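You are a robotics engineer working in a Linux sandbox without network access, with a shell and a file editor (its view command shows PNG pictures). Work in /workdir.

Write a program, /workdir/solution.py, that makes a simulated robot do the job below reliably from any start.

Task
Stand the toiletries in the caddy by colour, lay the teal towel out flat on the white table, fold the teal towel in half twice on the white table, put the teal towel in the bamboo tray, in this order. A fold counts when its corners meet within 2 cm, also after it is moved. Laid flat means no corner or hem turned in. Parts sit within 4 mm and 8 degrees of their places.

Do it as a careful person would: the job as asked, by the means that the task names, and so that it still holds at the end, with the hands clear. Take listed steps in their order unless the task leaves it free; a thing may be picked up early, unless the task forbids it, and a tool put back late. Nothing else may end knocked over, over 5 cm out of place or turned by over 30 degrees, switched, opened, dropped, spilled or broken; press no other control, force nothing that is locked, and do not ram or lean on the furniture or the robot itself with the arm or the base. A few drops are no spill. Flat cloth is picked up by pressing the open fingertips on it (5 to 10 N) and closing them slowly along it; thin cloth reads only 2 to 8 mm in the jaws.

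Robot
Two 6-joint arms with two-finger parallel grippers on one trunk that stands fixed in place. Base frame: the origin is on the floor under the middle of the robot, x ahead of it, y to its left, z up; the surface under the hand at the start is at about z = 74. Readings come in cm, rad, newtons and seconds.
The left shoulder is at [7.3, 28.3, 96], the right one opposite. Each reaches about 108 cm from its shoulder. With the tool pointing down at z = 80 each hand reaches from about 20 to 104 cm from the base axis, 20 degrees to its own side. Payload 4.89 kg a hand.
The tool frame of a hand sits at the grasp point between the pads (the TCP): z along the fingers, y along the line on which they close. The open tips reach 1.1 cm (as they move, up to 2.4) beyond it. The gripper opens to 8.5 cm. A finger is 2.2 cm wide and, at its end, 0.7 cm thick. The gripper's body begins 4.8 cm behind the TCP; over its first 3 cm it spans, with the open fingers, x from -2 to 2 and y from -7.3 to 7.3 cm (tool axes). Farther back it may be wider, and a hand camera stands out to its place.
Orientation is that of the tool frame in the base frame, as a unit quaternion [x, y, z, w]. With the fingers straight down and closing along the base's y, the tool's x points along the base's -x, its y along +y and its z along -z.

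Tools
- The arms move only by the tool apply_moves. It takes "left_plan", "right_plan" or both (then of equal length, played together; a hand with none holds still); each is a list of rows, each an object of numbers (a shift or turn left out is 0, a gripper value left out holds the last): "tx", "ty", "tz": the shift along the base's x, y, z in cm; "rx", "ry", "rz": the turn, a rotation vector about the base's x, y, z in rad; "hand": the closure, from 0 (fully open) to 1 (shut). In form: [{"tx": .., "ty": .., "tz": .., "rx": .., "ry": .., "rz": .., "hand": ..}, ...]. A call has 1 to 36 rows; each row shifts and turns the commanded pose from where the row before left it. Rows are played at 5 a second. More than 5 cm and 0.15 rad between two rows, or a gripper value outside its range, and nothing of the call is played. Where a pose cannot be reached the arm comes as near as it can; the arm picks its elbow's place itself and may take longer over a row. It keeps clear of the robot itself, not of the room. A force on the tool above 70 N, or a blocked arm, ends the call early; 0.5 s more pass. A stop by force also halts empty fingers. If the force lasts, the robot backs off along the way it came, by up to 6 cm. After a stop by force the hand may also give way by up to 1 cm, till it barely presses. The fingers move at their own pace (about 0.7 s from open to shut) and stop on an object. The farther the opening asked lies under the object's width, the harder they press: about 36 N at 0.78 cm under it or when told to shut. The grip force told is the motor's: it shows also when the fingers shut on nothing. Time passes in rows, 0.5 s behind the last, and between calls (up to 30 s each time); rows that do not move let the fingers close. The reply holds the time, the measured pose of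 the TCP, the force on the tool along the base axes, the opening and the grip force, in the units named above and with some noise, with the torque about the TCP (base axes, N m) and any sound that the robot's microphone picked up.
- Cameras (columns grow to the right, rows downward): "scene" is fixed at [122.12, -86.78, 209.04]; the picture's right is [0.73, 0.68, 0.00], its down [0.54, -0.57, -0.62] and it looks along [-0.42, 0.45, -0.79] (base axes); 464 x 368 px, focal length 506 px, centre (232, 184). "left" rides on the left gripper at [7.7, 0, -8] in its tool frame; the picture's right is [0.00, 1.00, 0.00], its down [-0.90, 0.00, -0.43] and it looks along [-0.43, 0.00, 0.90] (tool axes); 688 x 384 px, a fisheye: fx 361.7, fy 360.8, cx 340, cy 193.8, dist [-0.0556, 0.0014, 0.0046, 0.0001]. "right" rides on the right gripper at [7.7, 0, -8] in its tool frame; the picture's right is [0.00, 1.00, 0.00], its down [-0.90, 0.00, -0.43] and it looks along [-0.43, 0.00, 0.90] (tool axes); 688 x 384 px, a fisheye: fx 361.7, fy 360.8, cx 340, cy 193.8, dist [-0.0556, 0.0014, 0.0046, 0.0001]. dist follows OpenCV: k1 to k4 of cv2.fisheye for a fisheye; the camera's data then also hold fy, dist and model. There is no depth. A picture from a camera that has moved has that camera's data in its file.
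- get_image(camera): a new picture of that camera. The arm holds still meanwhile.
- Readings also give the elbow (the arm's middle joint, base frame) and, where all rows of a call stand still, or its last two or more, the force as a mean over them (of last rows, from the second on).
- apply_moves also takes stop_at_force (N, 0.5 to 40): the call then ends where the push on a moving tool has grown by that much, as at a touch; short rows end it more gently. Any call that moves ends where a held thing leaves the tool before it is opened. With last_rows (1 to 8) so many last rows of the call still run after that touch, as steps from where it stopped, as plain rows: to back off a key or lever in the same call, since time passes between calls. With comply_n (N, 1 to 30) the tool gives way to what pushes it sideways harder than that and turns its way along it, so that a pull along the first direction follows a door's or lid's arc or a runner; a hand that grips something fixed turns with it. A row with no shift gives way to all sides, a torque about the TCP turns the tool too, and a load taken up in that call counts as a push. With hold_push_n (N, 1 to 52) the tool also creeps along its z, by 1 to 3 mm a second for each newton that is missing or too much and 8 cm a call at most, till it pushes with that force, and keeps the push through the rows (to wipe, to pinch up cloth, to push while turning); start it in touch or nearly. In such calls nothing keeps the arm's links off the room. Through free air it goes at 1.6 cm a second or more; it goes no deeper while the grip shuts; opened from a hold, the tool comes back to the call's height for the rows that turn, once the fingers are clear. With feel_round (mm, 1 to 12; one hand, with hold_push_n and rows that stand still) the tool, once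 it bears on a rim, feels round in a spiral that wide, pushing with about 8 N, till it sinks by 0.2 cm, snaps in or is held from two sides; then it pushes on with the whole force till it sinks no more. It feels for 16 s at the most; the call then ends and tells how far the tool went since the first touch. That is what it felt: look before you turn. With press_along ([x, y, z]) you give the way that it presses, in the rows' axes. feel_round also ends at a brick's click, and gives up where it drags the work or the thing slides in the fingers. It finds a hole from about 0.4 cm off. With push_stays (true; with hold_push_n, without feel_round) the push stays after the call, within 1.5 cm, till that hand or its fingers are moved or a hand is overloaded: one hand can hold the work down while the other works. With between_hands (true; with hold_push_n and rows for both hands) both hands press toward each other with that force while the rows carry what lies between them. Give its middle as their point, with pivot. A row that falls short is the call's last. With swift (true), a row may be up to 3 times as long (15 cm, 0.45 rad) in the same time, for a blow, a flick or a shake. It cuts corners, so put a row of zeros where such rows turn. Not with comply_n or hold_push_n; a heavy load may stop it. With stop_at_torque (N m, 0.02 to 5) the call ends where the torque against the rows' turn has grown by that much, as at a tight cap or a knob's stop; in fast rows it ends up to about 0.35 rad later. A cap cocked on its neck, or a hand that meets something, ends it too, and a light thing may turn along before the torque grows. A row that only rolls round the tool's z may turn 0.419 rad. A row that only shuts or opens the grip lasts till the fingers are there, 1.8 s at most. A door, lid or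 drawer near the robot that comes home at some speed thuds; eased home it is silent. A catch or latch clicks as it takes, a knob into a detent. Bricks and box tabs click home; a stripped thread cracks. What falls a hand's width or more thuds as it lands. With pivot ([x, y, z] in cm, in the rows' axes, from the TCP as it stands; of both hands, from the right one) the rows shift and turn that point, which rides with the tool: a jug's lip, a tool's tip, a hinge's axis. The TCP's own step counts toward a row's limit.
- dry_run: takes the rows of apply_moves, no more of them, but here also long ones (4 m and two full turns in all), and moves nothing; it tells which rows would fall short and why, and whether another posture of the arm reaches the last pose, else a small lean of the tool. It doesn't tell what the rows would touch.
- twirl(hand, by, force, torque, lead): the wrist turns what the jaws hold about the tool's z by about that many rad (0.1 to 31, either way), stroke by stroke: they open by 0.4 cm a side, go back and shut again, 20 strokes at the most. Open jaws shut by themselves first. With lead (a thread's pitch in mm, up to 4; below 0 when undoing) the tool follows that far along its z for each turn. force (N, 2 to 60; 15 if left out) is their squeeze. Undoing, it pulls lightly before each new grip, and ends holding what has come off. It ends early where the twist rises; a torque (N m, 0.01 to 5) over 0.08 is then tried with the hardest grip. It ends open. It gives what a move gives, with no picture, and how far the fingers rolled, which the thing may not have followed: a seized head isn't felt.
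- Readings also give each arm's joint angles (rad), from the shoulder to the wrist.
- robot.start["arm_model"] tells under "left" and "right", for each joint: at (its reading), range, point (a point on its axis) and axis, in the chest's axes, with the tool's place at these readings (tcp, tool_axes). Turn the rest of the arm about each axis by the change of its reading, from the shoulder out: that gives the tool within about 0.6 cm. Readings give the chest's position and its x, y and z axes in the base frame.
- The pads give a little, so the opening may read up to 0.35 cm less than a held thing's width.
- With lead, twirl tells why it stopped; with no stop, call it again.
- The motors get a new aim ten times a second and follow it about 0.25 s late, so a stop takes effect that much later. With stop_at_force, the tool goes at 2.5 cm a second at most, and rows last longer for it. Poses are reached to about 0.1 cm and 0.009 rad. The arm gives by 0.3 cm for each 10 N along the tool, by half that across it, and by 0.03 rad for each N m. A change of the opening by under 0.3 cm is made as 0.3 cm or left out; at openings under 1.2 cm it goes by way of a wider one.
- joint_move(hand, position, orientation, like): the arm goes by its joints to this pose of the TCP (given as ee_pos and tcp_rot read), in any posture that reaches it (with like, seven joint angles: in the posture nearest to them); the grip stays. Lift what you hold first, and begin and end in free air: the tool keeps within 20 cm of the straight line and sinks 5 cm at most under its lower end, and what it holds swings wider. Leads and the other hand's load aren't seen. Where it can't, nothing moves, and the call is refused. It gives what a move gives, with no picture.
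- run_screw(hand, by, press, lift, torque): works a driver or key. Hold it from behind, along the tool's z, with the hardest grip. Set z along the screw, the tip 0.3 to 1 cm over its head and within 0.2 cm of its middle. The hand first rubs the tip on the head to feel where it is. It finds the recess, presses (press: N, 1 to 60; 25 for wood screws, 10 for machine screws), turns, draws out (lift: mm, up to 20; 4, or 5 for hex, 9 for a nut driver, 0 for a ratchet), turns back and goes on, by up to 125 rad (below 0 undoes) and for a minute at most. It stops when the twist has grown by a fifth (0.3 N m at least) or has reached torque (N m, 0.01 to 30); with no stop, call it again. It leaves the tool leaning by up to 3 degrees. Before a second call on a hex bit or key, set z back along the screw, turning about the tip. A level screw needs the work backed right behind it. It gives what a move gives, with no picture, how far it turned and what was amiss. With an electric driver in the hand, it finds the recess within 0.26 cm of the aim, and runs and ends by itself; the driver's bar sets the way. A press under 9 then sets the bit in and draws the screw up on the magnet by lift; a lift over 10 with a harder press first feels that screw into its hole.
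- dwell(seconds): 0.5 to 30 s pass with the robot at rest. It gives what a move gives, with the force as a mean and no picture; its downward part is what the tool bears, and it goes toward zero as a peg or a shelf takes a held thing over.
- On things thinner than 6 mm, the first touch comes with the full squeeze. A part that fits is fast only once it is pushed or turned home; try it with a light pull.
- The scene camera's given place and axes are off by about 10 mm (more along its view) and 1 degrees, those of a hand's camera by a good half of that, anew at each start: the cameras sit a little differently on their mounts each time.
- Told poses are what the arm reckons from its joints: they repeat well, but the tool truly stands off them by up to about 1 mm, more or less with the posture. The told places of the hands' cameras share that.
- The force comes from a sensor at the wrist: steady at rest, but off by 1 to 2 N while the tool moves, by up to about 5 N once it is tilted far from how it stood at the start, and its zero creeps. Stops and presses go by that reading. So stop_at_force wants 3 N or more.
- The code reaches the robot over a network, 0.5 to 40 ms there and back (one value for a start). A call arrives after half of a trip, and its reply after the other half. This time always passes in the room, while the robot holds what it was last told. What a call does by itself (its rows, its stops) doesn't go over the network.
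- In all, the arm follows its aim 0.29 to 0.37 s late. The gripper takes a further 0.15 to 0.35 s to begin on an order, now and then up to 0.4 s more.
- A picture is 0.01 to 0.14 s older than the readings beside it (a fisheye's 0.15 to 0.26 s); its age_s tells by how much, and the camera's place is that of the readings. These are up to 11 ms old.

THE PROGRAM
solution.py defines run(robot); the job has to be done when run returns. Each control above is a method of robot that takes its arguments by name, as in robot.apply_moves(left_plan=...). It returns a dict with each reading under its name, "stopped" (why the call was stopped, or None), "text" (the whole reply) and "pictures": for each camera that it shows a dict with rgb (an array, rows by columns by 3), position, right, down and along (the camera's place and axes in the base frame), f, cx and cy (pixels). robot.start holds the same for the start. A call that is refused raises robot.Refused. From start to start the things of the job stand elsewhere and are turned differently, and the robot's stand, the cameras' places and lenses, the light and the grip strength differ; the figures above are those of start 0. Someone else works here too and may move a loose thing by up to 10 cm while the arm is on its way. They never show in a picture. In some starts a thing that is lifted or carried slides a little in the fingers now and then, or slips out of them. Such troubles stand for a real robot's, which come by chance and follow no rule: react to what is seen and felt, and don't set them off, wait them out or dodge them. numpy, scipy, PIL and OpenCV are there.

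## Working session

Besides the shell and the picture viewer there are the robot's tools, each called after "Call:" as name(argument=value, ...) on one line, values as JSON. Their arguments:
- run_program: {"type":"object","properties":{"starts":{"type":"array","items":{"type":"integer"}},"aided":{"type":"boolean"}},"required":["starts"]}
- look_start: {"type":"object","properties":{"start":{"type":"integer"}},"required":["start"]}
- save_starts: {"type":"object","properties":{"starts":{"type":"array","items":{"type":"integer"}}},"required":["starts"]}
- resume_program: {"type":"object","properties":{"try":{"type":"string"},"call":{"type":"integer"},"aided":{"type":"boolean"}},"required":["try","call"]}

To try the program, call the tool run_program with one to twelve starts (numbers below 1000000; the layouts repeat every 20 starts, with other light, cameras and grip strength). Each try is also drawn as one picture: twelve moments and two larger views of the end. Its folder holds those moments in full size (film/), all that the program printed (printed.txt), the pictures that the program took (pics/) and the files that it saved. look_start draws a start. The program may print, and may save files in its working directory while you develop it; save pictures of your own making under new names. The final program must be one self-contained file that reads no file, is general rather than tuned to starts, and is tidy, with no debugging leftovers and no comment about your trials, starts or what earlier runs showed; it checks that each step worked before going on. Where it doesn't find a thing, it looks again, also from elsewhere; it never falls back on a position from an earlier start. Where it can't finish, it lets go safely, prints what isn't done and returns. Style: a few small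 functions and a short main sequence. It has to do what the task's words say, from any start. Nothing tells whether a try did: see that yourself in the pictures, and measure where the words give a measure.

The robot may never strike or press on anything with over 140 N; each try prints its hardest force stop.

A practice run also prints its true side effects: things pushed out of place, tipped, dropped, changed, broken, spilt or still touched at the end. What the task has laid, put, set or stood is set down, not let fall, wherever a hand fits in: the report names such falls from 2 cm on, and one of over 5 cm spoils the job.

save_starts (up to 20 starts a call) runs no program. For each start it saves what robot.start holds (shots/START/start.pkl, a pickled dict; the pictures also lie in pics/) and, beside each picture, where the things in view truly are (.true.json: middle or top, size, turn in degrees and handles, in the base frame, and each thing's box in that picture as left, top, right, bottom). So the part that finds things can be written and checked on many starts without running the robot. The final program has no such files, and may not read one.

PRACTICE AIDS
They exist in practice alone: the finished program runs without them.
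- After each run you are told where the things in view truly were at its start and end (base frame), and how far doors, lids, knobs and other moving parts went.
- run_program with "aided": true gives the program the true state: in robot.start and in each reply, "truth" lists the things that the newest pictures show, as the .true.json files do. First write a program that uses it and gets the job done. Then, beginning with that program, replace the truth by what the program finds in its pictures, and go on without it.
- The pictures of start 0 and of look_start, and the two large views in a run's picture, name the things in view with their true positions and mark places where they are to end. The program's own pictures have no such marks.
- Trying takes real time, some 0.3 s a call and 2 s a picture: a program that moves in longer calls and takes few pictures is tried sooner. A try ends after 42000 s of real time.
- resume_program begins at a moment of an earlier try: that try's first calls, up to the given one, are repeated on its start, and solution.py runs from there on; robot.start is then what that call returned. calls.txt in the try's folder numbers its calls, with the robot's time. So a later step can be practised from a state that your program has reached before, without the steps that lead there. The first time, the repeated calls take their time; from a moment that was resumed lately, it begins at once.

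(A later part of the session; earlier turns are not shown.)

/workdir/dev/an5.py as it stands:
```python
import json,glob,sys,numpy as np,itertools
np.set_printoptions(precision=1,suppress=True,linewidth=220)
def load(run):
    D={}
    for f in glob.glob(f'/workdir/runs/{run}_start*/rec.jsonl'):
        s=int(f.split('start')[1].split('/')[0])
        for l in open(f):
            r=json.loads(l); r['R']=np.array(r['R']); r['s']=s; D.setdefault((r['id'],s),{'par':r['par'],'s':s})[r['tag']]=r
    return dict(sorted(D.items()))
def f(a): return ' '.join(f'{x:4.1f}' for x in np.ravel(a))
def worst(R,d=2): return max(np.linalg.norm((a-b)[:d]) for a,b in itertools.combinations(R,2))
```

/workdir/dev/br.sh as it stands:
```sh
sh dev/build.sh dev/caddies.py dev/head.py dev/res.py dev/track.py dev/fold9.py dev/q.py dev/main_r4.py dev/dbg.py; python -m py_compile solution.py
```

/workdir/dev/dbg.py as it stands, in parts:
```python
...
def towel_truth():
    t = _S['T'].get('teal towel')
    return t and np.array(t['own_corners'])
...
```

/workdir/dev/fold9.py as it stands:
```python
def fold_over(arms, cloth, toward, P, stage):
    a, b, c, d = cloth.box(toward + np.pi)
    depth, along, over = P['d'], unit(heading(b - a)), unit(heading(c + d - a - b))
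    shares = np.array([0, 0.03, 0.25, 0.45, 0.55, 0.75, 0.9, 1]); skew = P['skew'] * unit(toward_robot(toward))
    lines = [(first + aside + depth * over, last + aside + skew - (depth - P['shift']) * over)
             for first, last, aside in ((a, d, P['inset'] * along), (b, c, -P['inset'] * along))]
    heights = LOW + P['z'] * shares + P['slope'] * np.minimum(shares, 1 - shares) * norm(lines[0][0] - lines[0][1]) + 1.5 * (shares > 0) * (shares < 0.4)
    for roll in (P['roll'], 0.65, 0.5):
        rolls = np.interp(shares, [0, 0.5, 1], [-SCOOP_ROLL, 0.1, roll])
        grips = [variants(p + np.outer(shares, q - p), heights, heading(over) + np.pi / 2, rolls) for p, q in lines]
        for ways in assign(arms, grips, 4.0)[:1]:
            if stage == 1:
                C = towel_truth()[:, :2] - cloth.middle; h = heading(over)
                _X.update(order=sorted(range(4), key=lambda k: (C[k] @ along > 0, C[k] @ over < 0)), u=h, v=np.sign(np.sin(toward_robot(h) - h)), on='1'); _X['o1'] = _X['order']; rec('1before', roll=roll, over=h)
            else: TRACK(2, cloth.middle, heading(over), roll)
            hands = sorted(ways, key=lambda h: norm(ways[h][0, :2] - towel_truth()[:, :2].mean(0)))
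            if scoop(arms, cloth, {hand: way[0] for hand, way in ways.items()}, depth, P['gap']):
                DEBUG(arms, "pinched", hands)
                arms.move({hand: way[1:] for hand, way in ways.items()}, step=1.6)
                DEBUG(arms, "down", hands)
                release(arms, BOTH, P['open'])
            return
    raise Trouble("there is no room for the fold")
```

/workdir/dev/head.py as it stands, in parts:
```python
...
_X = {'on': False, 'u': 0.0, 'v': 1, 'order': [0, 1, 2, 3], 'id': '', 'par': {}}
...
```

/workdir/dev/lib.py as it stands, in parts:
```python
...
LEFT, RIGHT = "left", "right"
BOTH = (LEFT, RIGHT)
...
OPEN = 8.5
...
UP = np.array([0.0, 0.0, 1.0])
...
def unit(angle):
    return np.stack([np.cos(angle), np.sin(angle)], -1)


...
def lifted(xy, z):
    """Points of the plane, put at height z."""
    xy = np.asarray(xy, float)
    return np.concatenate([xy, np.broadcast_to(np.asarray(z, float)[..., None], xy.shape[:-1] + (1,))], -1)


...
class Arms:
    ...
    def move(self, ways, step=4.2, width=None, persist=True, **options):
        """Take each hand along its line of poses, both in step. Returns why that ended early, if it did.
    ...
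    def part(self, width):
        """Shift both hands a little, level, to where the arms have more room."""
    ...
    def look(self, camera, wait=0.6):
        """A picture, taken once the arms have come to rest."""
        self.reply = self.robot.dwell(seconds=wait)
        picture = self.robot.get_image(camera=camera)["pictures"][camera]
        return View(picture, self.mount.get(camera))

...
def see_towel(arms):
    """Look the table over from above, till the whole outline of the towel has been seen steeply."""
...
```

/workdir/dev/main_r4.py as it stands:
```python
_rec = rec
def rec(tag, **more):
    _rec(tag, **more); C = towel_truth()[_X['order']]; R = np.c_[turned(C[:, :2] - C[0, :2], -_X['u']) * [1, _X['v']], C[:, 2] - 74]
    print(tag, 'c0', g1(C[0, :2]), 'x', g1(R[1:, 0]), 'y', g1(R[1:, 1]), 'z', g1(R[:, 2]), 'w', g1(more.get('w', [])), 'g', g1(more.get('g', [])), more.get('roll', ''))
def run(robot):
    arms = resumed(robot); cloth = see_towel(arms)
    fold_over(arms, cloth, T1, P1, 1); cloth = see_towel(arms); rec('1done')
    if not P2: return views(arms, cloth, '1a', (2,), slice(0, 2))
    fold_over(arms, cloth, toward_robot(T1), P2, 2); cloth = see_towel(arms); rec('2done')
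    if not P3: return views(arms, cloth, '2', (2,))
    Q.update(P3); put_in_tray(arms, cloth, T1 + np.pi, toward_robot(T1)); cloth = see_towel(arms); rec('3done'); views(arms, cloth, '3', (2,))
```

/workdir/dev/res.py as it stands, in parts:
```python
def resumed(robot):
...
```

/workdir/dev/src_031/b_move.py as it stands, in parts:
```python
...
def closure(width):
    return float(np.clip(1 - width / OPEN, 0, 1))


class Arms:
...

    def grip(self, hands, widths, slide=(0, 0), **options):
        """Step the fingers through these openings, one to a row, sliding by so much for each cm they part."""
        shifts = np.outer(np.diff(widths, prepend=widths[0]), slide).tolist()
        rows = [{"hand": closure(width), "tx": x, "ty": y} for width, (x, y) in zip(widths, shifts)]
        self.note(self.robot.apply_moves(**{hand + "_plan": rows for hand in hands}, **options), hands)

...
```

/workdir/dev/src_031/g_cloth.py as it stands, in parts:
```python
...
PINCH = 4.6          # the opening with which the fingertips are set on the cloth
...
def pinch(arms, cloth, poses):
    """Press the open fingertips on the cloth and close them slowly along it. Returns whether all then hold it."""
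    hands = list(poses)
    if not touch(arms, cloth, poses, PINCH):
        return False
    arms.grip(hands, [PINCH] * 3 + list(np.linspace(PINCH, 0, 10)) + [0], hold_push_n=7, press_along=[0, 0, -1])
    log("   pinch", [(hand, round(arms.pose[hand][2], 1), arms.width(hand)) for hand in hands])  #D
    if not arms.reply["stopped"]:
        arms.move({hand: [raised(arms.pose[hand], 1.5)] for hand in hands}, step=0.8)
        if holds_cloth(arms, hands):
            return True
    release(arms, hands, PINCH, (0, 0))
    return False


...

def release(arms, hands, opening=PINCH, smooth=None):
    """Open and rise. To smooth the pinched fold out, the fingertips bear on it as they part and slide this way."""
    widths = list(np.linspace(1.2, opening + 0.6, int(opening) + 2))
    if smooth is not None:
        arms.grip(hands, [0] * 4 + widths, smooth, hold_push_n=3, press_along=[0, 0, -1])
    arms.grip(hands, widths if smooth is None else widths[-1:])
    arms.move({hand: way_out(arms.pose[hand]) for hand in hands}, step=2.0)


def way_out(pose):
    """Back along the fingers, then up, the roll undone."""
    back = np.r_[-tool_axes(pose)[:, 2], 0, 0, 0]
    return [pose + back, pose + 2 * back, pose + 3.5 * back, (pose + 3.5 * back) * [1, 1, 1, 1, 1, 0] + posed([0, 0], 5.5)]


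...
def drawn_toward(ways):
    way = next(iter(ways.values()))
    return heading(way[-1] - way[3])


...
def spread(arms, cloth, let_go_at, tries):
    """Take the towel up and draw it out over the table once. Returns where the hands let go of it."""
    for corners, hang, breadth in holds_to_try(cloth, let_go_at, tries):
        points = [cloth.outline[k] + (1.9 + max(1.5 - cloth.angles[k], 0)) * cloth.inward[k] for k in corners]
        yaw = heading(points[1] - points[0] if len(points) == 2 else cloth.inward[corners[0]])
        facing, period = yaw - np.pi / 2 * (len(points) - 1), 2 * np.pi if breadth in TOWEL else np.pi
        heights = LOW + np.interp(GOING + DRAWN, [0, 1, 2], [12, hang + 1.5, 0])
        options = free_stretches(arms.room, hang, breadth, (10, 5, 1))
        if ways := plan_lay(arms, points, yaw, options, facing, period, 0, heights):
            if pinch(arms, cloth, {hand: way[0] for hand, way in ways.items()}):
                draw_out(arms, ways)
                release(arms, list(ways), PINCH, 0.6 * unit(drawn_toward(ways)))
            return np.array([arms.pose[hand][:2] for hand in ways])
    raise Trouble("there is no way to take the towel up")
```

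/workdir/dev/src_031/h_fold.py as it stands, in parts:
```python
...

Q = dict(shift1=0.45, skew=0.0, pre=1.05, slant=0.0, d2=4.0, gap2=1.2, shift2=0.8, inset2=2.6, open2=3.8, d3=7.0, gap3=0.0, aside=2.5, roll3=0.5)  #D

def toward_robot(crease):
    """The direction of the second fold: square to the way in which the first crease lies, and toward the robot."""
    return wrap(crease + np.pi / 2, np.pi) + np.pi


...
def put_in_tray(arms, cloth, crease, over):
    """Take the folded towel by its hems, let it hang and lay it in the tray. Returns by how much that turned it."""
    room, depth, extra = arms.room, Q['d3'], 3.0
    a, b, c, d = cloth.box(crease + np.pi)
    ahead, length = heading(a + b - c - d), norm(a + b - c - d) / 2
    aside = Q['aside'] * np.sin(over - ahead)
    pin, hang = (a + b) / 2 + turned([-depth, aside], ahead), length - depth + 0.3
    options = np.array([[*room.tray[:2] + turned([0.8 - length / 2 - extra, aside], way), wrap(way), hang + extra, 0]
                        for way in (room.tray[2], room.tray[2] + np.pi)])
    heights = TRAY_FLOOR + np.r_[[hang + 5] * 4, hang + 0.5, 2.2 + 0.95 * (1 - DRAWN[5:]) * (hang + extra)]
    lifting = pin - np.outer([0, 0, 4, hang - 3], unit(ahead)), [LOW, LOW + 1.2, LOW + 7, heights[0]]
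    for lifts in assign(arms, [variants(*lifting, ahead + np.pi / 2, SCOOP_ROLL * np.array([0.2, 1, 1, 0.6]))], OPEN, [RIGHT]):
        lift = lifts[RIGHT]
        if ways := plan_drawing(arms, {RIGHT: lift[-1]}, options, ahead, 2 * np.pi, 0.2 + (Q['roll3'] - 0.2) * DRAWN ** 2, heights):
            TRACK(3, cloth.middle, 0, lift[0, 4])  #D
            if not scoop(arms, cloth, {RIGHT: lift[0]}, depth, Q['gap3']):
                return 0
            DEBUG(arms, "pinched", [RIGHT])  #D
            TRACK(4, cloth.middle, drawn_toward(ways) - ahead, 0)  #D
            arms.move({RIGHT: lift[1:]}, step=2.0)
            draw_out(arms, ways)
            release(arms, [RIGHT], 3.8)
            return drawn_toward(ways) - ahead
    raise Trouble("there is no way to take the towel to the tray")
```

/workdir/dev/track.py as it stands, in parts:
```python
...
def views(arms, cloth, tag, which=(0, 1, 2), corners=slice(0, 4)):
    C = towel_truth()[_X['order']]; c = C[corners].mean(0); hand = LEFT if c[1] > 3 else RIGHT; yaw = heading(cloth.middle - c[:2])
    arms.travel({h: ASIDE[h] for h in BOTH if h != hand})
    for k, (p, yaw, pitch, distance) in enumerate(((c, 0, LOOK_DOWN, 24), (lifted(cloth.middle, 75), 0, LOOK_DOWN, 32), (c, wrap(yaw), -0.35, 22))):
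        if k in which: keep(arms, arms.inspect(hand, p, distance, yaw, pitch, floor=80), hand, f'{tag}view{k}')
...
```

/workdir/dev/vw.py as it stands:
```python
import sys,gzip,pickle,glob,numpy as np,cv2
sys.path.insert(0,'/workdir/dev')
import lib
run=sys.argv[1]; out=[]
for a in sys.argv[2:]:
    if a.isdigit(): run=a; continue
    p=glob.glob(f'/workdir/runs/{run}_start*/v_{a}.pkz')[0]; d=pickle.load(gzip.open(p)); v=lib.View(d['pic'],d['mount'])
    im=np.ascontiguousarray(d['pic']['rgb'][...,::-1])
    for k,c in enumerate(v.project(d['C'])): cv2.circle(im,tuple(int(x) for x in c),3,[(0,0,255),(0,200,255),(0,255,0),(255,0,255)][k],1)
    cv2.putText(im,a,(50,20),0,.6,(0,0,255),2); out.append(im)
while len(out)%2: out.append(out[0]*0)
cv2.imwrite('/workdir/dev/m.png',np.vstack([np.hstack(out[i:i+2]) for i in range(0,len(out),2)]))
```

```bash
cd /workdir && for k in FX FY BX; do echo $k; python dev/an7.py 015 $k; done; python - <<'E'
import sys; sys.path.insert(0,'dev')
from an5 import *
D=load('015')
def g(a): return ' '.join(f'{x:.1f}' for x in np.ravel(a))
L=[]
for (i,s),d in D.items():
    if '3done' in d and '3before' in d:
        Q=d['par']['Q3']; e=d['3done']['R']-d['3before']['R']
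        L.append((d['3before']['style'],Q['d'],d['3before']['roll'],Q['gap'],Q['release'],d['par']['kind'],i,'w',g(d['3pinched']['w']),'dx',g(e[1:,0]),'dy',g(e[1:,1]),'W',g([worst(d['3before']['R']),worst(d['3done']['R'])])))
for l in sorted(L): print(*l)
E
```

```text
FX
2 6 7 1.25 0.3 4 0.5 0.5 g 10.4 9.2 pre -0.2 -0.2 -1.2 -0.9 H 3.9 -1.7 DN 3.9 -2.0 -2.5 END 3.8 -1.5 0.0|-1.6 -2.4 -1.2 W 5.4
6 6 10 1.25 1.3 2.4 0 0.5 g 3.2 3.9 pre -0.1 -0.1 -1.1 -0.8 H 3.1 -1.2 DN 3.2 -8.2 -3.3 END 3.1 -8.5 -2.8|-1.2 -1.6 -0.9 W 11.6
9 4.6 7 0 1.3 2.4 0 0 g 0.7 0.8 pre -0.8 -0.6 -0.6 -0.6 H 3.0 -0.8 DN 2.9 -4.2 -2.2 END 2.7 -4.3 -1.5|-1.2 -1.0 -1.0 W 7.0
13 4.6 10 1.25 1.3 4 0.5 0 g 0.1 2.8 pre -0.6 -0.6 -1.2 0.6 H -0.8 -2.0 DN -0.8 3.6 3.3 END -0.7 3.7 2.9|-1.9 -12.6 -7.9 W 13.1
16 4.6 7 1.25 1.3 2.4 0 0 g 6.3 3.1 pre -0.1 0.0 -1.0 -0.7 H 3.2 -2.0 DN 3.3 -3.3 -1.4 END 3.3 -3.5 0.5|-1.7 -1.9 -1.3 W 6.8
20 4.6 10 0 0.3 2.4 0 0.5 g 0.8 0.6 pre -0.2 -0.3 -0.9 -0.6 H 4.4 -1.1 DN 4.4 -2.5 -2.1 END 4.5 -2.7 0.5|-0.3 -1.1 -0.5 W 7.2
23 6 10 0 0.3 2.4 0 0.5 g 1.2 1.0 pre 0.5 0.6 -0.4 -1.1 H 2.4 -0.7 DN 2.4 -6.7 -3.7 END 2.3 -7.2 -3.4|-0.8 -1.7 -0.2 W 9.5
27 6 7 1.25 0.3 4 0.5 0.5 g 11.1 10.0 pre 0.0 0.1 -1.0 -0.9 H 3.2 -1.9 DN 3.2 -3.9 -2.3 END 3.2 -2.0 -0.5|-1.9 -1.4 -0.8 W 5.2
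30 4.6 10 1.25 1.3 4 0.5 0.5 g 3.2 4.3 pre 0.4 0.3 -0.1 -0.6 H 2.8 -0.8 DN 2.8 -3.9 -0.6 END 2.7 -3.7 -0.7|-0.8 -1.4 -1.1 W 6.4
34 6 7 1.25 0.3 2.4 0 0.5 g 12.2 12.2 pre 0.8 0.8 -1.0 -1.3 H 3.4 -1.8 DN 3.5 -6.0 -2.4 END 3.5 -6.5 -1.8|-1.5 -2.1 -0.7 W 10.0
37 6 10 1.6 0.3 4 0 0.5 g 2.9 2.8 pre 0.0 0.2 -0.7 -0.9 H 1.9 -0.6 DN 1.9 -5.2 -4.4 END 1.9 -5.0 -2.5|-0.7 -1.0 0.1 W 6.9
41 6 10 0 1.3 2.4 0.5 0 g 0.8 0.9 pre -0.1 0.3 -1.0 -0.8 H 1.6 -1.1 DN 1.5 -8.0 -6.0 END 1.5 -8.3 -5.4|-1.1 -1.7 -1.3 W 9.8
44 4.6 7 1.25 0.3 2.4 0 0 g 2.9 2.6 pre 0.3 0.2 -0.8 -0.5 H 3.1 -0.9 DN 3.1 -2.6 -2.3 END 3.1 -2.5 -0.3|-0.9 -1.6 -0.8 W 5.6
48 4.6 10 1.6 0.3 4 0.5 0.5 g 1.2 0.8 pre 0.4 0.2 0.2 -1.0 H 6.7 -2.6 DN 6.7 4.6 6.4 END 5.5 4.2 6.1|-2.5 -12.2 -12.7 W 14.1
58 6 10 0 0.3 4 0 0.5 g 0.9 0.9 pre -0.0 -0.1 -0.5 -0.6 H 6.5 -3.5 DN 6.5 -2.3 -0.4 END 6.4 -2.2 -0.1|-2.6 -2.3 -2.3 W 8.6
65 6 7 1.6 1.3 2.4 0.5 0.5 g 1.4 1.8 pre -0.9 -0.8 -1.2 -0.3 H 3.9 -1.9 DN 3.9 -6.0 -4.5 END 4.0 -6.1 -4.1|-1.7 -2.3 -1.6 W 10.1
69 4.6 7 1.25 1.3 4 0 0 g 0.1 2.4 pre 0.7 0.8 -0.8 -1.2 H 4.4 3.5 DN 5.3 -6.4 -4.2 END 5.2 -9.6 -12.8|3.3 4.2 5.7 W 18.1
FY
0 4.6 7 1.6 1.3 4 0 0.5 g 0.6 pre 0.1 -0.0 -1.1 -0.5 H -10.0 -14.1 DN -10.0 -20.4 -14.8 END -10.0 -20.0 -13.7|-14.1 -10.5 -0.7 W 22.6
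7 6 7 1.6 0.3 4 0 0 g 1.9 pre -0.3 -0.2 -1.0 -0.8 H 2.5 -2.8 DN 2.5 -2.8 -1.1 END 2.4 -2.9 -0.8|-2.6 -2.5 -2.1 W 5.3
11 4.6 7 1.25 1.3 4 0 0.5 g 4.4 pre 0.0 -0.5 -1.0 0.3 H 3.7 -6.0 DN 4.0 -2.4 0.1 END 4.1 -2.1 0.2|-5.8 -4.3 -4.3 W 7.1
14 4.6 10 1.25 0.3 4 0 0.5 g 1.8 pre 0.0 0.2 -0.5 -1.1 H 1.9 -3.7 DN 2.0 -6.3 -0.3 END 2.0 -6.3 -0.2|-3.7 -2.7 -2.7 W 8.4
21 6 7 1.25 0.3 4 0 0 g 4.6 pre -0.1 -0.2 -2.7 -2.7 H 4.2 -2.4 DN 4.3 -2.5 -0.5 END 4.2 -2.5 -1.0|-2.5 -0.8 -0.6 W 7.0
25 4.6 10 0 1.3 2.4 0.5 0.5 g 0.9 pre -0.0 0.1 -2.9 -2.7 H 5.7 -3.3 DN 5.8 -2.0 -0.6 END 5.8 -2.2 -0.5|-3.4 0.2 -1.0 W 8.7
32 4.6 7 1.25 0.3 4 0.5 0.5 g 3.3 pre -0.4 -0.5 -1.6 -1.0 H 3.0 -4.9 DN 3.4 -1.2 0.3 END 3.5 -0.8 1.5|-4.9 -4.2 -3.3 W 6.0
35 4.6 10 1.25 1.3 2.4 0 0 g 2.9 pre 0.1 0.0 -0.9 -1.2 H 1.6 -4.4 DN 1.6 -6.3 -2.5 END 1.6 -6.3 -2.6|-4.4 -2.7 -2.4 W 8.1
39 6 7 0 0.3 2.4 0.5 0.5 g 0.9 pre 0.2 -0.1 -0.9 -1.0 H 6.4 -3.4 DN 6.4 -2.8 -0.1 END 6.4 -3.0 0.1|-3.5 -2.0 -2.0 W 9.5
46 6 10 1.25 1.3 2.4 0.5 0.5 g 5.8 pre -0.2 0.3 -1.2 -1.0 H 1.0 -2.4 DN 1.0 -6.5 -4.4 END 1.0 -6.8 -4.7|-2.4 -2.0 -1.4 W 7.8
49 6 7 1.25 0.3 4 0.5 0.5 g 4.6 pre -0.2 -0.5 -1.1 0.3 H 3.9 -6.6 DN 4.3 -1.2 0.4 END 4.5 -0.7 1.2|-6.8 -5.2 -5.3 W 8.1
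53 4.6 7 1.25 0.3 4 0.5 0 g 3.0 pre -0.3 -0.4 -1.5 -1.4 H 1.9 -3.9 DN 1.9 -1.5 -0.8 END 1.9 -1.5 0.6|-3.7 -4.0 -2.2 W 4.3
60 6 7 1.6 0.3 4 0 0 g 1.1 pre 1.2 0.5 -0.2 -1.4 H 1.9 -3.1 DN 1.9 -5.4 -1.9 END 1.9 -5.4 -1.8|-3.1 -2.9 -2.2 W 7.3
BX
5 5 10 1.7 g 0.0 0.7 pre 0.7 0.6 -0.9 -1.7 UP 1.0 1.0 1.0|0.2 5.4 7.0 DN 1.2 12.2 12.6|-0.1 -0.2 1.4 END 1.3 12.2 12.6|-0.1 -0.2 1.4 W 12.7
12 5 6 1.25 g 0.6 1.9 pre 0.6 0.8 -1.1 -1.2 UP 0.4 0.4 0.3|-0.7 -1.3 0.4 DN 0.5 19.7 19.3|-0.8 -4.7 -2.9 END 0.5 19.7 19.3|-0.8 -4.7 -2.9 W 20.2
19 6.5 6 1.25 g 10.6 7.5 pre -0.1 0.1 -1.0 -1.1 UP 2.3 2.5 1.9|-2.0 -2.4 -1.7 DN 4.3 4.7 3.6|-1.8 -2.8 -1.5 END 4.2 4.7 3.6|-1.9 -2.8 -1.5 W 5.4
26 8 10 1.25 g 5.1 4.1 pre -0.0 0.3 -1.0 -1.1 UP 0.6 0.8 0.0|-0.7 -0.7 -0.1 DN 1.9 2.5 1.0|-0.6 -0.9 0.2 END 1.9 2.4 1.0|-0.7 -1.0 0.1 W 2.6
33 5 6 1.7 g 0.0 1.2 pre 0.6 0.8 -0.8 -1.5 UP 0.3 0.3 -0.4|-0.7 -1.2 0.4 DN -0.3 18.4 18.9|-0.7 -19.7 -17.8 END -0.3 19.5 19.9|-0.8 -19.9 -18.1 W 27.9
47 6.5 10 1.25 g 11.0 6.5 pre -0.0 0.3 -1.0 -0.8 UP 0.6 0.5 -1.2|-0.8 0.1 1.7 DN 2.5 2.8 0.6|-0.7 0.1 2.2 END 2.5 2.9 0.6|-0.7 0.1 2.2 W 3.4
54 8 6 1.25 g 3.3 3.3 pre 0.3 0.2 -1.0 -0.7 UP 0.3 0.7 -0.6|-0.6 -0.8 -0.0 DN 1.4 2.2 0.7|-0.1 -0.8 0.3 END 1.4 2.2 0.7|-0.1 -0.9 0.3 W 2.4
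61 6.5 6 1.7 g 0.8 2.4 pre 0.1 -0.0 -0.8 -1.2 UP 0.7 0.4 -0.7|-0.7 -0.6 0.8 DN 2.3 2.5 1.0|-0.8 -0.3 1.1 END 2.2 2.5 1.0|-0.8 -0.4 0.9 W 2.5
drag 2.2 0.35 0 plain BX 47 w 0.5 dx -0.3 -0.4 -1.8 dy 0.3 0.3 0.1 W 3.4 4.2
drag 2.2 0.8 1.25 reverse FX 2 w 1.2 dx -0.5 -0.4 -0.2 dy -1.0 0.4 -0.2 W 5.4 5.3
drag 3.2 0.35 0 plain FY 60 w 0.8 dx -0.4 -0.4 0.8 dy -1.1 -0.6 -1.5 W 7.3 7.2
drag 3.2 0.35 1.25 reverse FX 16 w 1.2 dx -0.2 -0.4 -1.1 dy 0.6 -0.1 0.5 W 6.8 7.0
drag 3.2 0.8 1.25 plain BX 54 w 1.3 dx -0.8 -1.2 -1.9 dy -0.3 -0.4 -0.2 W 2.4 2.6
drag 6.5 0.35 0 plain FX 20 w 1.3 dx -1.1 -0.4 -0.4 dy 3.1 2.0 2.0 W 7.2 6.4
drag 6.5 0.35 0 reverse BYh 10 w 1.4 dx -0.6 -1.0 -1.3 dy -0.2 -0.2 -0.5 W 5.3 5.1
drag 6.5 0.35 1.25 reverse BX 26 w 1.9 dx -0.3 -0.8 -1.6 dy 0.3 0.5 0.6 W 2.6 2.5
hang 2.2 0.35 0 reverse BYh 31 w 0.5 dx -2.1 4.7 0.2 dy -16.6 -15.1 -2.3 W 5.7 18.1
hang 2.2 0.35 0 reverse FX 41 w 0.7 dx 0.7 9.1 9.8 dy 4.5 3.5 6.7 W 9.8 6.8
hang 2.2 0.8 0 plain BYc 1 w 0.7 dx -9.5 0.6 -5.7 dy 1.0 -5.0 -0.6 W 7.0 13.4
hang 2.2 0.8 1.25 plain FY 11 w 1.1 dx -1.0 1.0 0.8 dy -6.0 -2.1 -3.8 W 7.1 11.8
hang 2.2 0.8 1.25 plain FY 32 w 1.2 dx 2.7 3.5 1.7 dy 4.0 0.6 2.1 W 6.0 6.0
hang 2.2 0.8 1.25 reverse BYc 29 w 1.2 dx -0.8 -0.5 1.4 dy -2.9 -3.0 -3.0 W 5.1 5.0
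hang 2.2 0.8 1.25 reverse FY 35 w 1.2 dx -20.8 -5.7 -4.0 dy -7.1 -14.1 -4.5 W 8.1 22.2
hang 3.2 0.35 0 plain BYh 3 w 1.1 dx -0.2 -0.3 -1.2 dy 0.7 0.9 0.6 W 5.0 4.2
hang 3.2 0.35 0 reverse BYc 8 w 0.8 dx 2.2 0.9 0.5 dy 2.1 -2.2 -2.7 W 6.6 4.8
hang 3.2 0.35 1.25 plain BYh 66 w 1.3 dx -0.2 0.8 -0.8 dy 4.6 2.3 -0.2 W 5.3 5.3
hang 3.2 0.8 0 reverse FX 27 w 1.0 dx -0.3 0.1 -3.6 dy -0.0 5.9 6.6 W 5.2 10.4
hang 3.2 0.8 1.25 plain BX 19 w 1.1 dx -0.8 -1.2 -0.7 dy -1.4 -1.4 -1.2 W 5.4 5.3
hang 3.2 0.8 1.25 plain BYc 36 w 1.3 dx 0.2 5.1 5.1 dy -1.6 -2.4 -1.8 W 1.5 5.9
hang 3.2 0.8 1.25 reverse FY 21 w 1.2 dx -0.6 2.0 0.1 dy -2.9 -1.6 -0.9 W 7.0 6.6
hang 4.5 0.35 0 reverse BYc 15 w 1.1 dx -1.7 -2.2 -3.6 dy -0.6 -1.5 -0.9 W 7.4 5.5
hang 4.5 0.35 0 reverse FX 9 w 0.9 dx 6.2 11.3 7.5 dy 5.6 4.2 4.4 W 7.0 10.1
hang 4.5 0.35 1.25 reverse FX 44 w 1.4 dx 1.6 7.6 4.6 dy 5.1 3.1 3.2 W 5.6 6.3
hang 4.5 0.6 1.25 reverse BYh 17 w 1.4 dx 1.6 1.6 0.3 dy -1.4 -1.6 -1.5 W 2.8 5.0
hang 4.5 0.8 0 reverse BX 61 w 1.2 dx -1.8 -2.2 -3.8 dy 0.8 1.5 0.8 W 2.5 3.5
hang 4.5 0.8 0 reverse FY 49 w 1.1 dx -2.8 -3.9 -4.8 dy 2.8 0.1 0.3 W 8.1 6.7
hang 4.5 0.8 1.25 plain FX 30 w 1.5 dx -1.7 -0.4 -1.7 dy -1.3 0.7 3.8 W 6.4 5.8
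hang 4.5 0.8 1.25 reverse BYh 45 w 1.2 dx 0.6 -5.3 -11.0 dy 0.9 -22.1 -15.0 W 3.9 26.8
hang 6.5 0.35 0 plain FY 14 w 1.8 dx -0.9 8.4 2.5 dy 1.9 2.5 2.9 W 8.4 2.5
hang 6.5 0.35 0 plain FY 39 w 1.4 dx -0.4 4.3 0.7 dy 0.2 0.4 2.3 W 9.5 6.9
hang 6.5 0.35 0 reverse BYh 38 w 1.5 dx 0.6 0.4 -0.7 dy 0.3 0.2 0.8 W 2.9 3.2
hang 6.5 0.35 0 reverse FY 53 w 1.6 dx -0.8 3.0 1.5 dy 2.1 1.3 0.6 W 4.3 3.9
hang 6.5 0.35 1.25 plain FY 7 w 1.4 dx -1.5 1.6 0.1 dy 2.7 2.3 2.5 W 5.3 2.3
hang 6.5 0.8 0 plain FX 37 w 1.6 dx -0.7 3.3 -0.3 dy 0.2 1.0 0.1 W 6.9 4.0
hang 6.5 0.8 1.25 reverse FY 46 w 1.5 dx -1.2 7.2 3.5 dy 2.6 1.2 2.7 W 7.8 2.7
```

```bash
cd /workdir && python - <<'E'
p='src/b_move.py'; s=open(p).read()
s=s.replace('''    def grip(self, hands, widths, slide=(0, 0), **options):''','''    def grip(self, hands, widths, slide=0 * UP, **options):''')
s=s.replace('''[{"hand": closure(width), "tx": x, "ty": y} for width, (x, y) in zip(widths, shifts)]''','''[{"hand": closure(width), "tx": x, "ty": y, "tz": z} for width, (x, y, z) in zip(widths, shifts)]''')
open(p,'w').write(s)
p='src/g_cloth.py'; s=open(p).read()
s=s.replace('''def release(arms, hands, opening=PINCH, smooth=None):''','''def release(arms, hands, opening=PINCH, smooth=None, rise=0.0):''')
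s=s.replace('''arms.grip(hands, [0] * 4 + widths, smooth, hold''','''arms.grip(hands, [0] * 4 + widths, lifted(smooth, 0), hold''')
s=s.replace('''    arms.grip(hands, widths if smooth is None else widths[-1:])''','''    arms.grip(hands, widths if smooth is None else widths[-1:], rise * UP)''')
open(p,'w').write(s)
p='dev/fold9.py'; s=open(p).read()
s=s.replace("release(arms, BOTH, P['open'])","release(arms, BOTH, P['open'], rise=P['rise'])")
open(p,'w').write(s)
E
cat > dev/q.py <<'E'
T1 = -1.57
P1 = dict(d=3.8, gap=0.8, skew=0.8, shift=0.3, inset=2.0, z=1.1, slope=0.8, roll=0.8, open=3.0, rise=0.3)
P2 = dict(d=4.6, gap=1.1, skew=0.0, shift=0.9, inset=2.0, z=1.5, slope=0.9, roll=0.8, open=3.6, rise=0.3)
P3 = None
E
sed -i "s/    if not P2: return views/    views(arms, cloth, '1', (1,))\n    if not P2: return views/" dev/main_r4.py; sh dev/br.sh
```

```text
(no output)
```

Call:
resume_program(try="015_start38", call=304, aided=true)

```text
start 38: the program ran to its end; ended at 621 s after 72 calls; force stops 0; side effects: none; picture: runs/032_start38/film.png
truly, at the start (base frame, cm): caddy middle [45.3, 37.3, 75.8], turned 89.0 degrees; shampoo miniature middle [63.8, 43.8, 79.0], turned -124.0 degrees; shower gel miniature middle [62.3, 27.2, 78.6], turned 53.0 degrees; lotion miniature middle [68.7, 8.4, 78.4], turned -4.0 degrees; after-sun miniature middle [41.3, 17.1, 78.2], turned 111.0 degrees; wrapped soap middle [74.8, 24.5, 77.3], turned -31.0 degrees; teal towel middle [49.2, -9.2, 76.1], its own corners [[43.7, 0.8, 74.5], [41.0, -10.1, 74.5], [40.0, -21.0, 74.6], [45.9, -1.0, 79.2]], 28% lying open; white table top [65.0, -5.0, 74.0], turned -90.0 degrees; bamboo tray top [50.0, -42.5, 74.5], turned -90.0 degrees; round vase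 middle [90.0, 40.0, 81.6], turned -90.0 degrees
truly, at the end (base frame, cm): caddy middle [45.3, 37.3, 75.8], turned 89.0 degrees; shampoo miniature middle [45.1, 27.3, 79.8], turned -124.0 degrees; shower gel miniature middle [45.2, 32.3, 79.4], turned 54.0 degrees; lotion miniature middle [45.3, 37.3, 79.2], turned -4.0 degrees; after-sun miniature middle [45.4, 42.3, 79.0], turned 111.0 degrees; wrapped soap middle [45.5, 47.4, 78.1], turned -91.0 degrees; teal towel middle [51.6, -13.0, 75.2], its own corners [[46.0, -23.1, 76.6], [45.4, -23.6, 74.4], [45.2, -22.6, 74.9], [45.3, -23.3, 75.3]], 26% lying open; white table top [65.0, -5.0, 74.0], turned -90.0 degrees; bamboo tray top [50.0, -42.5, 74.5], turned -90.0 degrees; bamboo tray middle [50.0, -42.5, 75.2], turned -90.0 degrees
1before c0 73.1 -23.0 x -41.2 0.4 -41.6 y -0.1 27.5 27.6 z 0.3 0.6 0.4 0.3 w  g  0.8
1pinched c0 73.1 -22.7 x -37.9 0.2 -38.2 y 0.7 27.7 27.1 z 0.3 0.2 0.4 0.3 w 0.6 0.8 g 9.4 2.8 
1down c0 73.1 -22.7 x -3.8 0.2 -3.5 y 1.8 27.7 27.8 z 0.3 1.9 0.4 2.0 w 0.6 0.7 g 8.4 0.9 
1done c0 73.1 -22.7 x 0.2 0.2 -1.0 y 1.6 27.8 27.9 z 0.3 1.8 0.4 1.6 w  g  
2before c0 45.3 -23.6 x 0.1 -26.2 -27.8 y -1.2 -0.2 -0.4 z 0.4 1.6 1.8 0.3 w  g  0.8
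2pinched c0 45.8 -23.6 x 0.2 -23.5 -23.7 y -1.2 -0.5 -0.5 z 0.4 1.7 3.7 0.3 w 1.2 1.4 g 2.9 8.1 
2down c0 45.6 -23.6 x 0.1 -0.7 -3.8 y -1.0 -0.6 -0.5 z 0.4 1.4 4.0 2.6 w 1.1 1.4 g 1.1 10.3 
2done c0 45.4 -23.6 x 0.2 0.1 -0.6 y -1.0 -0.3 -0.5 z 0.4 0.9 1.3 2.6 w  g
```

```bash
cd /workdir; python dev/vw.py 032 _1down _1view1 _2down _2view2
```

```text
(no output)
```

View /workdir/dev/m.png

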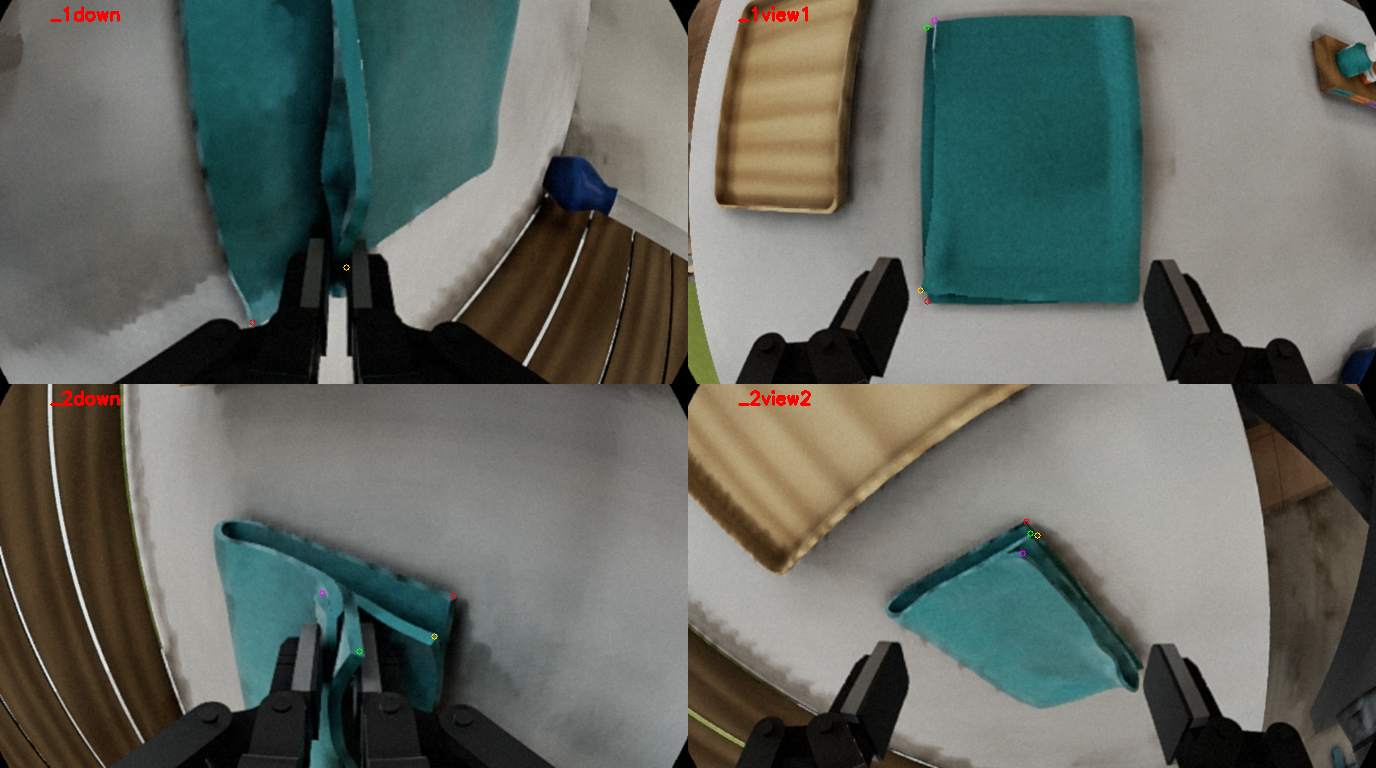

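```bash
cd /workdir && python - <<'E'
p='src/g_cloth.py'; s=open(p).read()
a=s.index("def release("); b=s.index("def way_out")
s=s[:a]+'''def release(arms, hands, opening=PINCH, slide=0 * UP, smooth=False):
    """Open, sliding this way, and rise. To smooth a pinched fold out, the fingertips bear on it as they part."""
    widths = list(np.linspace(1.2, opening + 0.6, int(opening) + 2))
    if smooth:
        arms.grip(hands, [0] * 4 + widths, slide, hold_push_n=3, press_along=[0, 0, -1])
    arms.grip(hands, widths[-1:] if smooth else widths, slide)
    arms.move({hand: way_out(arms.pose[hand]) for hand in hands}, step=2.0)


'''+s[b:]
s=s.replace("release(arms, hands, PINCH, (0, 0))","release(arms, hands, smooth=True)")
s=s.replace("release(arms, list(ways), PINCH, 0.6 * unit(drawn_toward(ways)))","release(arms, list(ways), PINCH, lifted(0.6 * unit(drawn_toward(ways)), 0), smooth=True)")
open(p,'w').write(s)
p='src/h_fold.py'; s=open(p).read()
s=s.replace("release(arms, [RIGHT], 3.8)","release(arms, [RIGHT], Q['open3'], lifted(Q['slide3'] * unit(drawn_toward(ways)), 0))")
s=s.replace("hang + 0.5, 2.2 + 0.95","hang + 0.5, Q['z3'] + 0.95").replace("roll3=0.5)","roll3=0.0, open3=7.0, slide3=0.4, z3=1.8)")
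open(p,'w').write(s)
p='dev/fold9.py'; s=open(p).read()
s=s.replace("rise=P['rise'])","P['rise'] * UP)")
open(p,'w').write(s)
E
cat >> dev/main_r4.py <<'E'
if not P1:
    def run(robot):
        arms = resumed(robot); cloth = see_towel(arms); C = towel_truth(); _X.update(order=list(np.argsort(C[:, 2])), u=np.pi, v=1); rec('2done')
        Q.update(P3); put_in_tray(arms, cloth, T1 + np.pi, toward_robot(T1)); arms.grip(BOTH, [OPEN]); arms.look(RIGHT); cloth.middle = arms.room.tray[:2]; views(arms, cloth, '3', (2,)); rec('3done')
E
cat > dev/q.py <<'E'
T1 = -1.57
P1 = None
P3 = dict(d3=7.0, gap3=0.0, aside=2.0, roll3=0.0, open3=7.0, slide3=0.4, z3=1.8)
E
sh dev/br.sh; tail -12 runs/032_start38/calls.txt | cut -c1-120
```

```text
365 611.3 s apply_moves
366 613.0 s apply_moves
367 614.1 s dwell
368 614.1 s get_image
369 615.2 s dwell
370 615.3 s get_image
371 615.5 s dry_run
372 617.4 s apply_moves
373 617.5 s dry_run
374 620.0 s apply_moves
375 621.1 s dwell
376 621.1 s get_image
```

Call:
resume_program(try="032_start38", call=366, aided=true)

```text
start 38: the program ran to its end; ended at 665 s after 37 calls; force stops 0; side effects: none; picture: runs/033_start38/film.png
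truly, at the start (base frame, cm): caddy middle [45.3, 37.3, 75.8], turned 89.0 degrees; shampoo miniature middle [63.8, 43.8, 79.0], turned -124.0 degrees; shower gel miniature middle [62.3, 27.2, 78.6], turned 53.0 degrees; lotion miniature middle [68.7, 8.4, 78.4], turned -4.0 degrees; after-sun miniature middle [41.3, 17.1, 78.2], turned 111.0 degrees; wrapped soap middle [74.8, 24.5, 77.3], turned -31.0 degrees; teal towel middle [49.2, -9.2, 76.1], its own corners [[43.7, 0.8, 74.5], [41.0, -10.1, 74.5], [40.0, -21.0, 74.6], [45.9, -1.0, 79.2]], 28% lying open; white table top [65.0, -5.0, 74.0], turned -90.0 degrees; bamboo tray top [50.0, -42.5, 74.5], turned -90.0 degrees; round vase middle [90.0, 40.0, 81.6], turned -90.0 degrees
truly, at the end (base frame, cm): caddy middle [45.3, 37.3, 75.8], turned 89.0 degrees; shampoo miniature middle [45.1, 27.3, 79.8], turned -124.0 degrees; shower gel miniature middle [45.2, 32.3, 79.4], turned 54.0 degrees; lotion miniature middle [45.3, 37.3, 79.2], turned -4.0 degrees; after-sun miniature middle [45.4, 42.3, 79.0], turned 111.0 degrees; wrapped soap middle [45.5, 47.4, 78.1], turned -91.0 degrees; teal towel middle [49.8, -42.7, 75.7], its own corners [[60.1, -48.4, 76.4], [59.1, -48.8, 74.8], [58.5, -49.5, 75.3], [60.1, -49.1, 75.4]], 26% lying open; white table top [65.0, -5.0, 74.0], turned -90.0 degrees; bamboo tray top [50.0, -42.5, 74.5], turned -90.0 degrees; bamboo tray middle [50.0, -42.5, 75.2], turned -90.0 degrees
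2done c0 45.4 -23.6 x 0.2 0.1 -0.6 y -1.0 -0.3 -0.5 z 0.4 0.9 1.3 2.6 w  g  
3before c0 45.4 -23.6 x 0.2 0.1 -0.6 y -1.0 -0.3 -0.5 z 0.4 0.9 1.3 2.6 w  g  
3pinched c0 47.1 -19.4 x 1.0 1.1 0.7 y 0.0 0.2 0.1 z 0.3 1.6 2.2 2.9 w 1.6 g 19.1 
3up c0 39.3 -46.7 x 2.3 2.5 1.7 y -0.6 -0.4 -0.4 z 17.2 20.5 21.2 21.8 w 1.4 g 14.5 
3down c0 57.9 -46.5 x 2.7 2.8 2.0 y -1.8 -1.9 -2.1 z 0.8 3.2 4.0 4.5 w 1.3 g 23.6 
3done c0 59.1 -48.8 x 0.7 0.3 -0.4 y -0.6 1.0 1.0 z 0.8 1.3 1.4 2.4 w  g
```

```bash
cd /workdir; tail -1 runs/033_start38/log.txt; python dev/vw.py 033 _3pinched _3up _3down _3view2
```

```text
37/665 wall 433
```

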